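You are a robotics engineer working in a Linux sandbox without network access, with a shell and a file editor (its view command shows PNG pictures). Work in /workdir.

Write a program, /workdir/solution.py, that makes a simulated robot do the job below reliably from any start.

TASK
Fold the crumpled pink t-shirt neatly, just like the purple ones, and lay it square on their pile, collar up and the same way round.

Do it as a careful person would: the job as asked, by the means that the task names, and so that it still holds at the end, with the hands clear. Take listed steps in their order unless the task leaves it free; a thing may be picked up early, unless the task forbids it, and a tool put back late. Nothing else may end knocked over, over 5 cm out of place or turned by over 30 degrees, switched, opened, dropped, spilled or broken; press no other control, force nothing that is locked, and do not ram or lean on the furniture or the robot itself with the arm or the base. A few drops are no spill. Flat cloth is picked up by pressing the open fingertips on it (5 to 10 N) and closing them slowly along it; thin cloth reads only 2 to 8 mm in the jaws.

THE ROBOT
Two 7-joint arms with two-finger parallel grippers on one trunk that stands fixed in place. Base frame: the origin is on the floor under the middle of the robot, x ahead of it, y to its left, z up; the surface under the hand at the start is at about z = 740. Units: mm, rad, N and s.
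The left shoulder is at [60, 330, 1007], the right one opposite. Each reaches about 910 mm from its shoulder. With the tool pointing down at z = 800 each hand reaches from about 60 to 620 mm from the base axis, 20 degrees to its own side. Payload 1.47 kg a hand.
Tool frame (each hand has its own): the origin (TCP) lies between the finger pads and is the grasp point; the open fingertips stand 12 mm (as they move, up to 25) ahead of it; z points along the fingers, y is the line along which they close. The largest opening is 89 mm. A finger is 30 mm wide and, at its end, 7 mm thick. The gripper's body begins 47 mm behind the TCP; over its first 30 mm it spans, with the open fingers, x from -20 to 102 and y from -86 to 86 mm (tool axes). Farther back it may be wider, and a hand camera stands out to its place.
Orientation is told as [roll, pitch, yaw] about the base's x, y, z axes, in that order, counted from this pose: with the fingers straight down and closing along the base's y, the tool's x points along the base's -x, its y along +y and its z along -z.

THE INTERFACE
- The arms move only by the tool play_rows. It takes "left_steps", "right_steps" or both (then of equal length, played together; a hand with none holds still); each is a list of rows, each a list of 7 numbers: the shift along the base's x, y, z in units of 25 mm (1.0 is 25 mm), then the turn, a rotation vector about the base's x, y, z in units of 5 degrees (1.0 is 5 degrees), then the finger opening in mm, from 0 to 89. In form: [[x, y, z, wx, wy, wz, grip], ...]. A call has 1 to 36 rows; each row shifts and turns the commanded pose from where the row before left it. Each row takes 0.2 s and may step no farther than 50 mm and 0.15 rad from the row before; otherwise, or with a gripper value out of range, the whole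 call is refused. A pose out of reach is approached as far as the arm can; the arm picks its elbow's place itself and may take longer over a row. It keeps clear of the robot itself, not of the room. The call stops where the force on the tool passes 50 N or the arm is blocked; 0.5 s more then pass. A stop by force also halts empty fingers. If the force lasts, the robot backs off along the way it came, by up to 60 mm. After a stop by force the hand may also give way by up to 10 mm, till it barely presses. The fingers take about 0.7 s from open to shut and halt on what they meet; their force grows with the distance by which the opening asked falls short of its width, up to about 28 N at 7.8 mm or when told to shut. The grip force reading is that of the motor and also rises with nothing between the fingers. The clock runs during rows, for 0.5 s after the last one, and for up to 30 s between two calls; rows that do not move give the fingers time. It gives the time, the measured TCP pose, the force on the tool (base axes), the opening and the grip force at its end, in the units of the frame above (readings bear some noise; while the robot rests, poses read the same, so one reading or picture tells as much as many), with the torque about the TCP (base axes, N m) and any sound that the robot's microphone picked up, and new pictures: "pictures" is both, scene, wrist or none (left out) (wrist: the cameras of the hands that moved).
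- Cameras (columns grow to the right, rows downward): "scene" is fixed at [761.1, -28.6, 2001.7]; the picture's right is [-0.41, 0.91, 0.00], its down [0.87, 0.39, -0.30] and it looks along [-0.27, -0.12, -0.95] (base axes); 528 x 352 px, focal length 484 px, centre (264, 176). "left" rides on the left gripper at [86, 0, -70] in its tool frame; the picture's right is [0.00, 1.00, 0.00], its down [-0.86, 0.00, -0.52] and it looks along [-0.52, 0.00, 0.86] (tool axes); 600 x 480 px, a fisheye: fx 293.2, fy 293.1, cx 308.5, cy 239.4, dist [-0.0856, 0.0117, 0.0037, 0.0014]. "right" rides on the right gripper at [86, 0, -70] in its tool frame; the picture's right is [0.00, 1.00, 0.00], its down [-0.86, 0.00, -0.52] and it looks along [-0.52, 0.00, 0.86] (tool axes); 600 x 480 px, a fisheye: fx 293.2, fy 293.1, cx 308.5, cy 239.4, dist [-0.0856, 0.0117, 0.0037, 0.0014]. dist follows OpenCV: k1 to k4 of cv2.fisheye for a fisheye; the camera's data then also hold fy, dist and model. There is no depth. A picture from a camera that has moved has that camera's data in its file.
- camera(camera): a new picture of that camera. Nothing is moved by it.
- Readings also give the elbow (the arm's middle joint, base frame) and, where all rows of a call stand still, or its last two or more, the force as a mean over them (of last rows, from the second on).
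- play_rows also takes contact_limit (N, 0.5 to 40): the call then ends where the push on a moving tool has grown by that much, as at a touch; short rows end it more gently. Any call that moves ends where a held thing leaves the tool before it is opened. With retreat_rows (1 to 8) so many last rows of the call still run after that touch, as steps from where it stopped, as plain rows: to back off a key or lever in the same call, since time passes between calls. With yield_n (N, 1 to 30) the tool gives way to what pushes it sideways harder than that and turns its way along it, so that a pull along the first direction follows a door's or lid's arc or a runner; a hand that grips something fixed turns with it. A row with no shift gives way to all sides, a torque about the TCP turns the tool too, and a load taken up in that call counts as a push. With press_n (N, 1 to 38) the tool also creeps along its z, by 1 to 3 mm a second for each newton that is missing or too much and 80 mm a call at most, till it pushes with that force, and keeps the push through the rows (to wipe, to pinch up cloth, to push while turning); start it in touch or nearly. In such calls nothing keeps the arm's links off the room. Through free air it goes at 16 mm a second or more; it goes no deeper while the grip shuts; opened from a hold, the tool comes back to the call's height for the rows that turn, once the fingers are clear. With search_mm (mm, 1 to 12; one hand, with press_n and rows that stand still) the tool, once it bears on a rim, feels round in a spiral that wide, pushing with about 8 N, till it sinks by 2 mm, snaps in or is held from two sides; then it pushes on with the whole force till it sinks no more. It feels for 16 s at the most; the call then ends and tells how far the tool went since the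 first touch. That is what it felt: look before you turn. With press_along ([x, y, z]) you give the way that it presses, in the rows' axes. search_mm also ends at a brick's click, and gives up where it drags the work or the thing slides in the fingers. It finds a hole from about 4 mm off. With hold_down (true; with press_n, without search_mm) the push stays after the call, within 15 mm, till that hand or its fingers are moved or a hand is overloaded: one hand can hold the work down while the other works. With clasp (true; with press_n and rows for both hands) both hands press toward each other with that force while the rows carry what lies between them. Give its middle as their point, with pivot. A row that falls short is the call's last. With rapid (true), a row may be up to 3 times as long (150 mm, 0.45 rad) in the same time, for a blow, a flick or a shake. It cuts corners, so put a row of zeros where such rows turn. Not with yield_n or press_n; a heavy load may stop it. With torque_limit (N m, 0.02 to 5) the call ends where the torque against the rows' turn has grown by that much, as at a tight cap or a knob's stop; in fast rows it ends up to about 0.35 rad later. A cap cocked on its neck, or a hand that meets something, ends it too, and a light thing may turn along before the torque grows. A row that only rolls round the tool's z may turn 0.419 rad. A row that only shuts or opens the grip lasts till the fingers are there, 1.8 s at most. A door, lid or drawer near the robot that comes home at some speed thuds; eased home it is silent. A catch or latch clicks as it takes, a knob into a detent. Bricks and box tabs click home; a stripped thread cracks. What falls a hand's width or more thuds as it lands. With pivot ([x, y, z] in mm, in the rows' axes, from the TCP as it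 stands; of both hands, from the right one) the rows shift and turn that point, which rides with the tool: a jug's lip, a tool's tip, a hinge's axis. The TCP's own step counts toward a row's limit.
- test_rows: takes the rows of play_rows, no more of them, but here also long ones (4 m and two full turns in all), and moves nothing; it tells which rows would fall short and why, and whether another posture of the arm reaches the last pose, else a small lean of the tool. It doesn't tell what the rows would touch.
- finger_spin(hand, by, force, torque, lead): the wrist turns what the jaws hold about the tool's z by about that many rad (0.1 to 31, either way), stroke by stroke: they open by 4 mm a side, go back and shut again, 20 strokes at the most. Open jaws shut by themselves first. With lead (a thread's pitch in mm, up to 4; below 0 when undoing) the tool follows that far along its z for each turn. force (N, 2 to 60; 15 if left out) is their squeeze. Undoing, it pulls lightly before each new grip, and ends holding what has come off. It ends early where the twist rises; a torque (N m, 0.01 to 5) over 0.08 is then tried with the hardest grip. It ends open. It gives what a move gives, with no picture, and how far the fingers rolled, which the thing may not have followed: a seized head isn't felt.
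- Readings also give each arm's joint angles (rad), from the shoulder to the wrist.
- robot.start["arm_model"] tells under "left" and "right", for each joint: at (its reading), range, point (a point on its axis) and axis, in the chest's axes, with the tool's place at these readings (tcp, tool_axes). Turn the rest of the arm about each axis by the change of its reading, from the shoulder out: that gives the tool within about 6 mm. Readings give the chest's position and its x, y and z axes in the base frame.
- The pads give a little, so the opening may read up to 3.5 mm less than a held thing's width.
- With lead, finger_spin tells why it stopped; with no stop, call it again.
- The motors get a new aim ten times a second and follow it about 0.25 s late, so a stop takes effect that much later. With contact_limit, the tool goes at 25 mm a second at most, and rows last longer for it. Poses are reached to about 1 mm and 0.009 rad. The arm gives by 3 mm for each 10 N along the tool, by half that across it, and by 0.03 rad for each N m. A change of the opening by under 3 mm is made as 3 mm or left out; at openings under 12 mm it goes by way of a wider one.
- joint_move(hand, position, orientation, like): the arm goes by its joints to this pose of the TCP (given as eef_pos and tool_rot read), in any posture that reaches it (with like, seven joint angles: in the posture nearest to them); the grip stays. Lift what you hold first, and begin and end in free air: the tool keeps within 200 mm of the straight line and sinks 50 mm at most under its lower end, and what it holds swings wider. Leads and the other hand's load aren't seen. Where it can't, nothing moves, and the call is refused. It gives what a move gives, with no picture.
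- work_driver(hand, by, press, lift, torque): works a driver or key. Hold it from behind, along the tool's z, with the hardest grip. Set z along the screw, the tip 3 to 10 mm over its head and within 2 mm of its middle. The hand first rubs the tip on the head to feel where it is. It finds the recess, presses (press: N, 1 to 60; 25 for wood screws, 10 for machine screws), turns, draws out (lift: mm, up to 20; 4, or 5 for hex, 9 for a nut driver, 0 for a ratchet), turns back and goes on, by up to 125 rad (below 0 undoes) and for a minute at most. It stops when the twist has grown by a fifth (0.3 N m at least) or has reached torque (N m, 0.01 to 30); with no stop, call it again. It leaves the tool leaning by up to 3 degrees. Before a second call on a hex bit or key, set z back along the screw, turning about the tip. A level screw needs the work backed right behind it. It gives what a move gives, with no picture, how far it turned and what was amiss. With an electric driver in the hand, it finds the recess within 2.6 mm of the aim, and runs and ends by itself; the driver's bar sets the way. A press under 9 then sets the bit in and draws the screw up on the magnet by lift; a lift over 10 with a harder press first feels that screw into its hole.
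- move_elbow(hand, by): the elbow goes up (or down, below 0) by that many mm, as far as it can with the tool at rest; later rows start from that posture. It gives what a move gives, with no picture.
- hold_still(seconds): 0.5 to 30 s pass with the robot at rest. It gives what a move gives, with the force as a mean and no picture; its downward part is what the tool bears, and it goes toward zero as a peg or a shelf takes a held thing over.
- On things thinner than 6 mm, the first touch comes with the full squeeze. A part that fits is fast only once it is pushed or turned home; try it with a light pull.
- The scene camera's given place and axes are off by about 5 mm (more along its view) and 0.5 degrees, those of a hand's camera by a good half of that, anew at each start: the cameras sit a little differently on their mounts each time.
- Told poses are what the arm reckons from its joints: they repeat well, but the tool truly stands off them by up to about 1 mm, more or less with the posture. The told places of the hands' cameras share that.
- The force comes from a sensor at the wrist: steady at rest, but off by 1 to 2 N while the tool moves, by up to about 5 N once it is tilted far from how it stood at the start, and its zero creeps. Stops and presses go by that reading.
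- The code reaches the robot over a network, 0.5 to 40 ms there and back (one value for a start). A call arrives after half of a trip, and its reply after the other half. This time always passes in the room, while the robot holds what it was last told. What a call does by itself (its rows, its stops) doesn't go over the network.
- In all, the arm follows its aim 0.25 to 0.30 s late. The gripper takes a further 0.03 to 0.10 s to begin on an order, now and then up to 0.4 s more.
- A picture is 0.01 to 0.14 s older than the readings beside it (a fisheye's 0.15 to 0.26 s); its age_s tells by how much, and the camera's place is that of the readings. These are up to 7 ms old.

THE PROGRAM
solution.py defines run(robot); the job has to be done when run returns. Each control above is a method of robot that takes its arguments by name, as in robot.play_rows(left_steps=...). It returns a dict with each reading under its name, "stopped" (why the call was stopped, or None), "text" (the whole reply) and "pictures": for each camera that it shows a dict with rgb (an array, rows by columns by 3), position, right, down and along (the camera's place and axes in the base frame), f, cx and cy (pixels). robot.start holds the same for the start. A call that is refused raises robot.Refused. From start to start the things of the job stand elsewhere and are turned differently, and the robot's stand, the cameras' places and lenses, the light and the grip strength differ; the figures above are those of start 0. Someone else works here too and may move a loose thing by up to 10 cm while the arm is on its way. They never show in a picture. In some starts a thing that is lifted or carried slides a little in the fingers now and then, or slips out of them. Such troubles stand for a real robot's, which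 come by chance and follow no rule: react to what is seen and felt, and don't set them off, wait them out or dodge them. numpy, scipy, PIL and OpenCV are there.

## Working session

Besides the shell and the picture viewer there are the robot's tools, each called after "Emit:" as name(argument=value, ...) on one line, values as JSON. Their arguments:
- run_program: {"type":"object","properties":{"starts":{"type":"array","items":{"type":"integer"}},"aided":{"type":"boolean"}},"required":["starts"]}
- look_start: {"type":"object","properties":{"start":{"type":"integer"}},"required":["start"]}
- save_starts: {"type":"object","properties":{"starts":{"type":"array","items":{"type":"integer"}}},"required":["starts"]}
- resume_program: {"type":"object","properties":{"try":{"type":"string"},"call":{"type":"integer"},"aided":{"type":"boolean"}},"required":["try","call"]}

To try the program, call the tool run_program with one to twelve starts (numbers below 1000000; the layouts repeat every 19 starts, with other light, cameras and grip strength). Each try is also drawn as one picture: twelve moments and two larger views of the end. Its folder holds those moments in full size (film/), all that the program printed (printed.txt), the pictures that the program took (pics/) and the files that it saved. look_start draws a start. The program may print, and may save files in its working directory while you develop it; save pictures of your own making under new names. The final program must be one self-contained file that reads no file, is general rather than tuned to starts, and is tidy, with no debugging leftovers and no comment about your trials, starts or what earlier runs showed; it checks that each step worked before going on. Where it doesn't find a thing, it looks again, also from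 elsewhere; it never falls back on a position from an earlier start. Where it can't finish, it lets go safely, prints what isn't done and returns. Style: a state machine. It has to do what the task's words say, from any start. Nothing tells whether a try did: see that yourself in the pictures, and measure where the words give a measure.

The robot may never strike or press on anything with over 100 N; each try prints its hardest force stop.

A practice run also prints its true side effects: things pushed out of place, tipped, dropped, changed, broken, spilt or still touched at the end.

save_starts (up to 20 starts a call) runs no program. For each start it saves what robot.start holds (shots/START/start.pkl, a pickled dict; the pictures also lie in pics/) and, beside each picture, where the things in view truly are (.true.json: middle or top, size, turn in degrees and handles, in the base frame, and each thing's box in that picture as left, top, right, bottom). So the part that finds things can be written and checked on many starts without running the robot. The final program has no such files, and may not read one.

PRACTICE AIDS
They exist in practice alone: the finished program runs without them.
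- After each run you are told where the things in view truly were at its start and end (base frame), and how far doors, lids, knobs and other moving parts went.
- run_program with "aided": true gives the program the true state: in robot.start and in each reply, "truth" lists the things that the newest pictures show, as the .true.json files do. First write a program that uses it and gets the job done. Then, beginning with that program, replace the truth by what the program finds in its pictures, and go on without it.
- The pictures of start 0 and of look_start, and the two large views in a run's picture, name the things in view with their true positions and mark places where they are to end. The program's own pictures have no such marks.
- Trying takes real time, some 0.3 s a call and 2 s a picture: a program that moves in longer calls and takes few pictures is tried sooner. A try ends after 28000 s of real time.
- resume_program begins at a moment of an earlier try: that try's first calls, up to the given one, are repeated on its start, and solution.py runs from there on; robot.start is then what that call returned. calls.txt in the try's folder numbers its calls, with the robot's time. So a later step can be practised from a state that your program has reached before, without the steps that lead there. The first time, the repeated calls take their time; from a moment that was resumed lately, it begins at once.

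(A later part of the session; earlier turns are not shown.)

View /workdir/view/m.png

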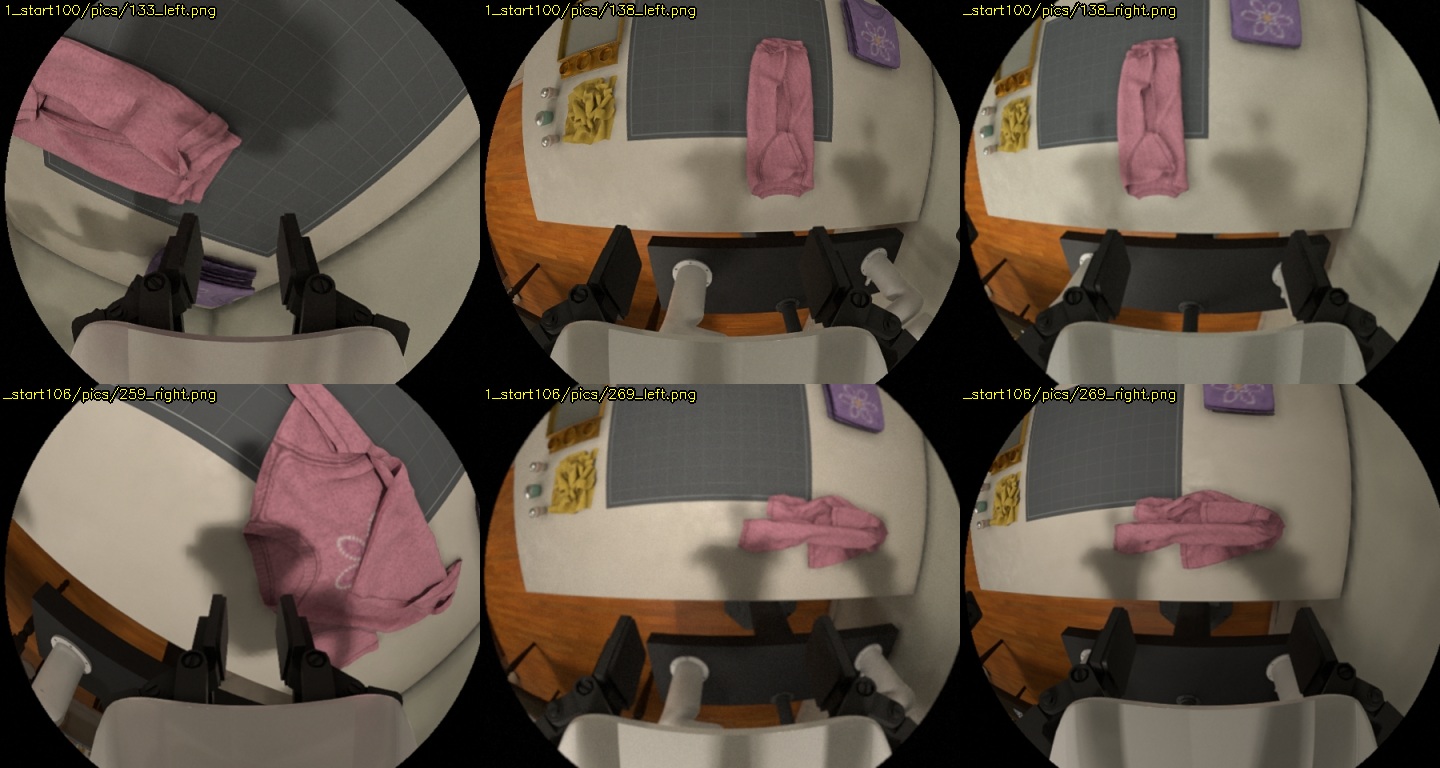

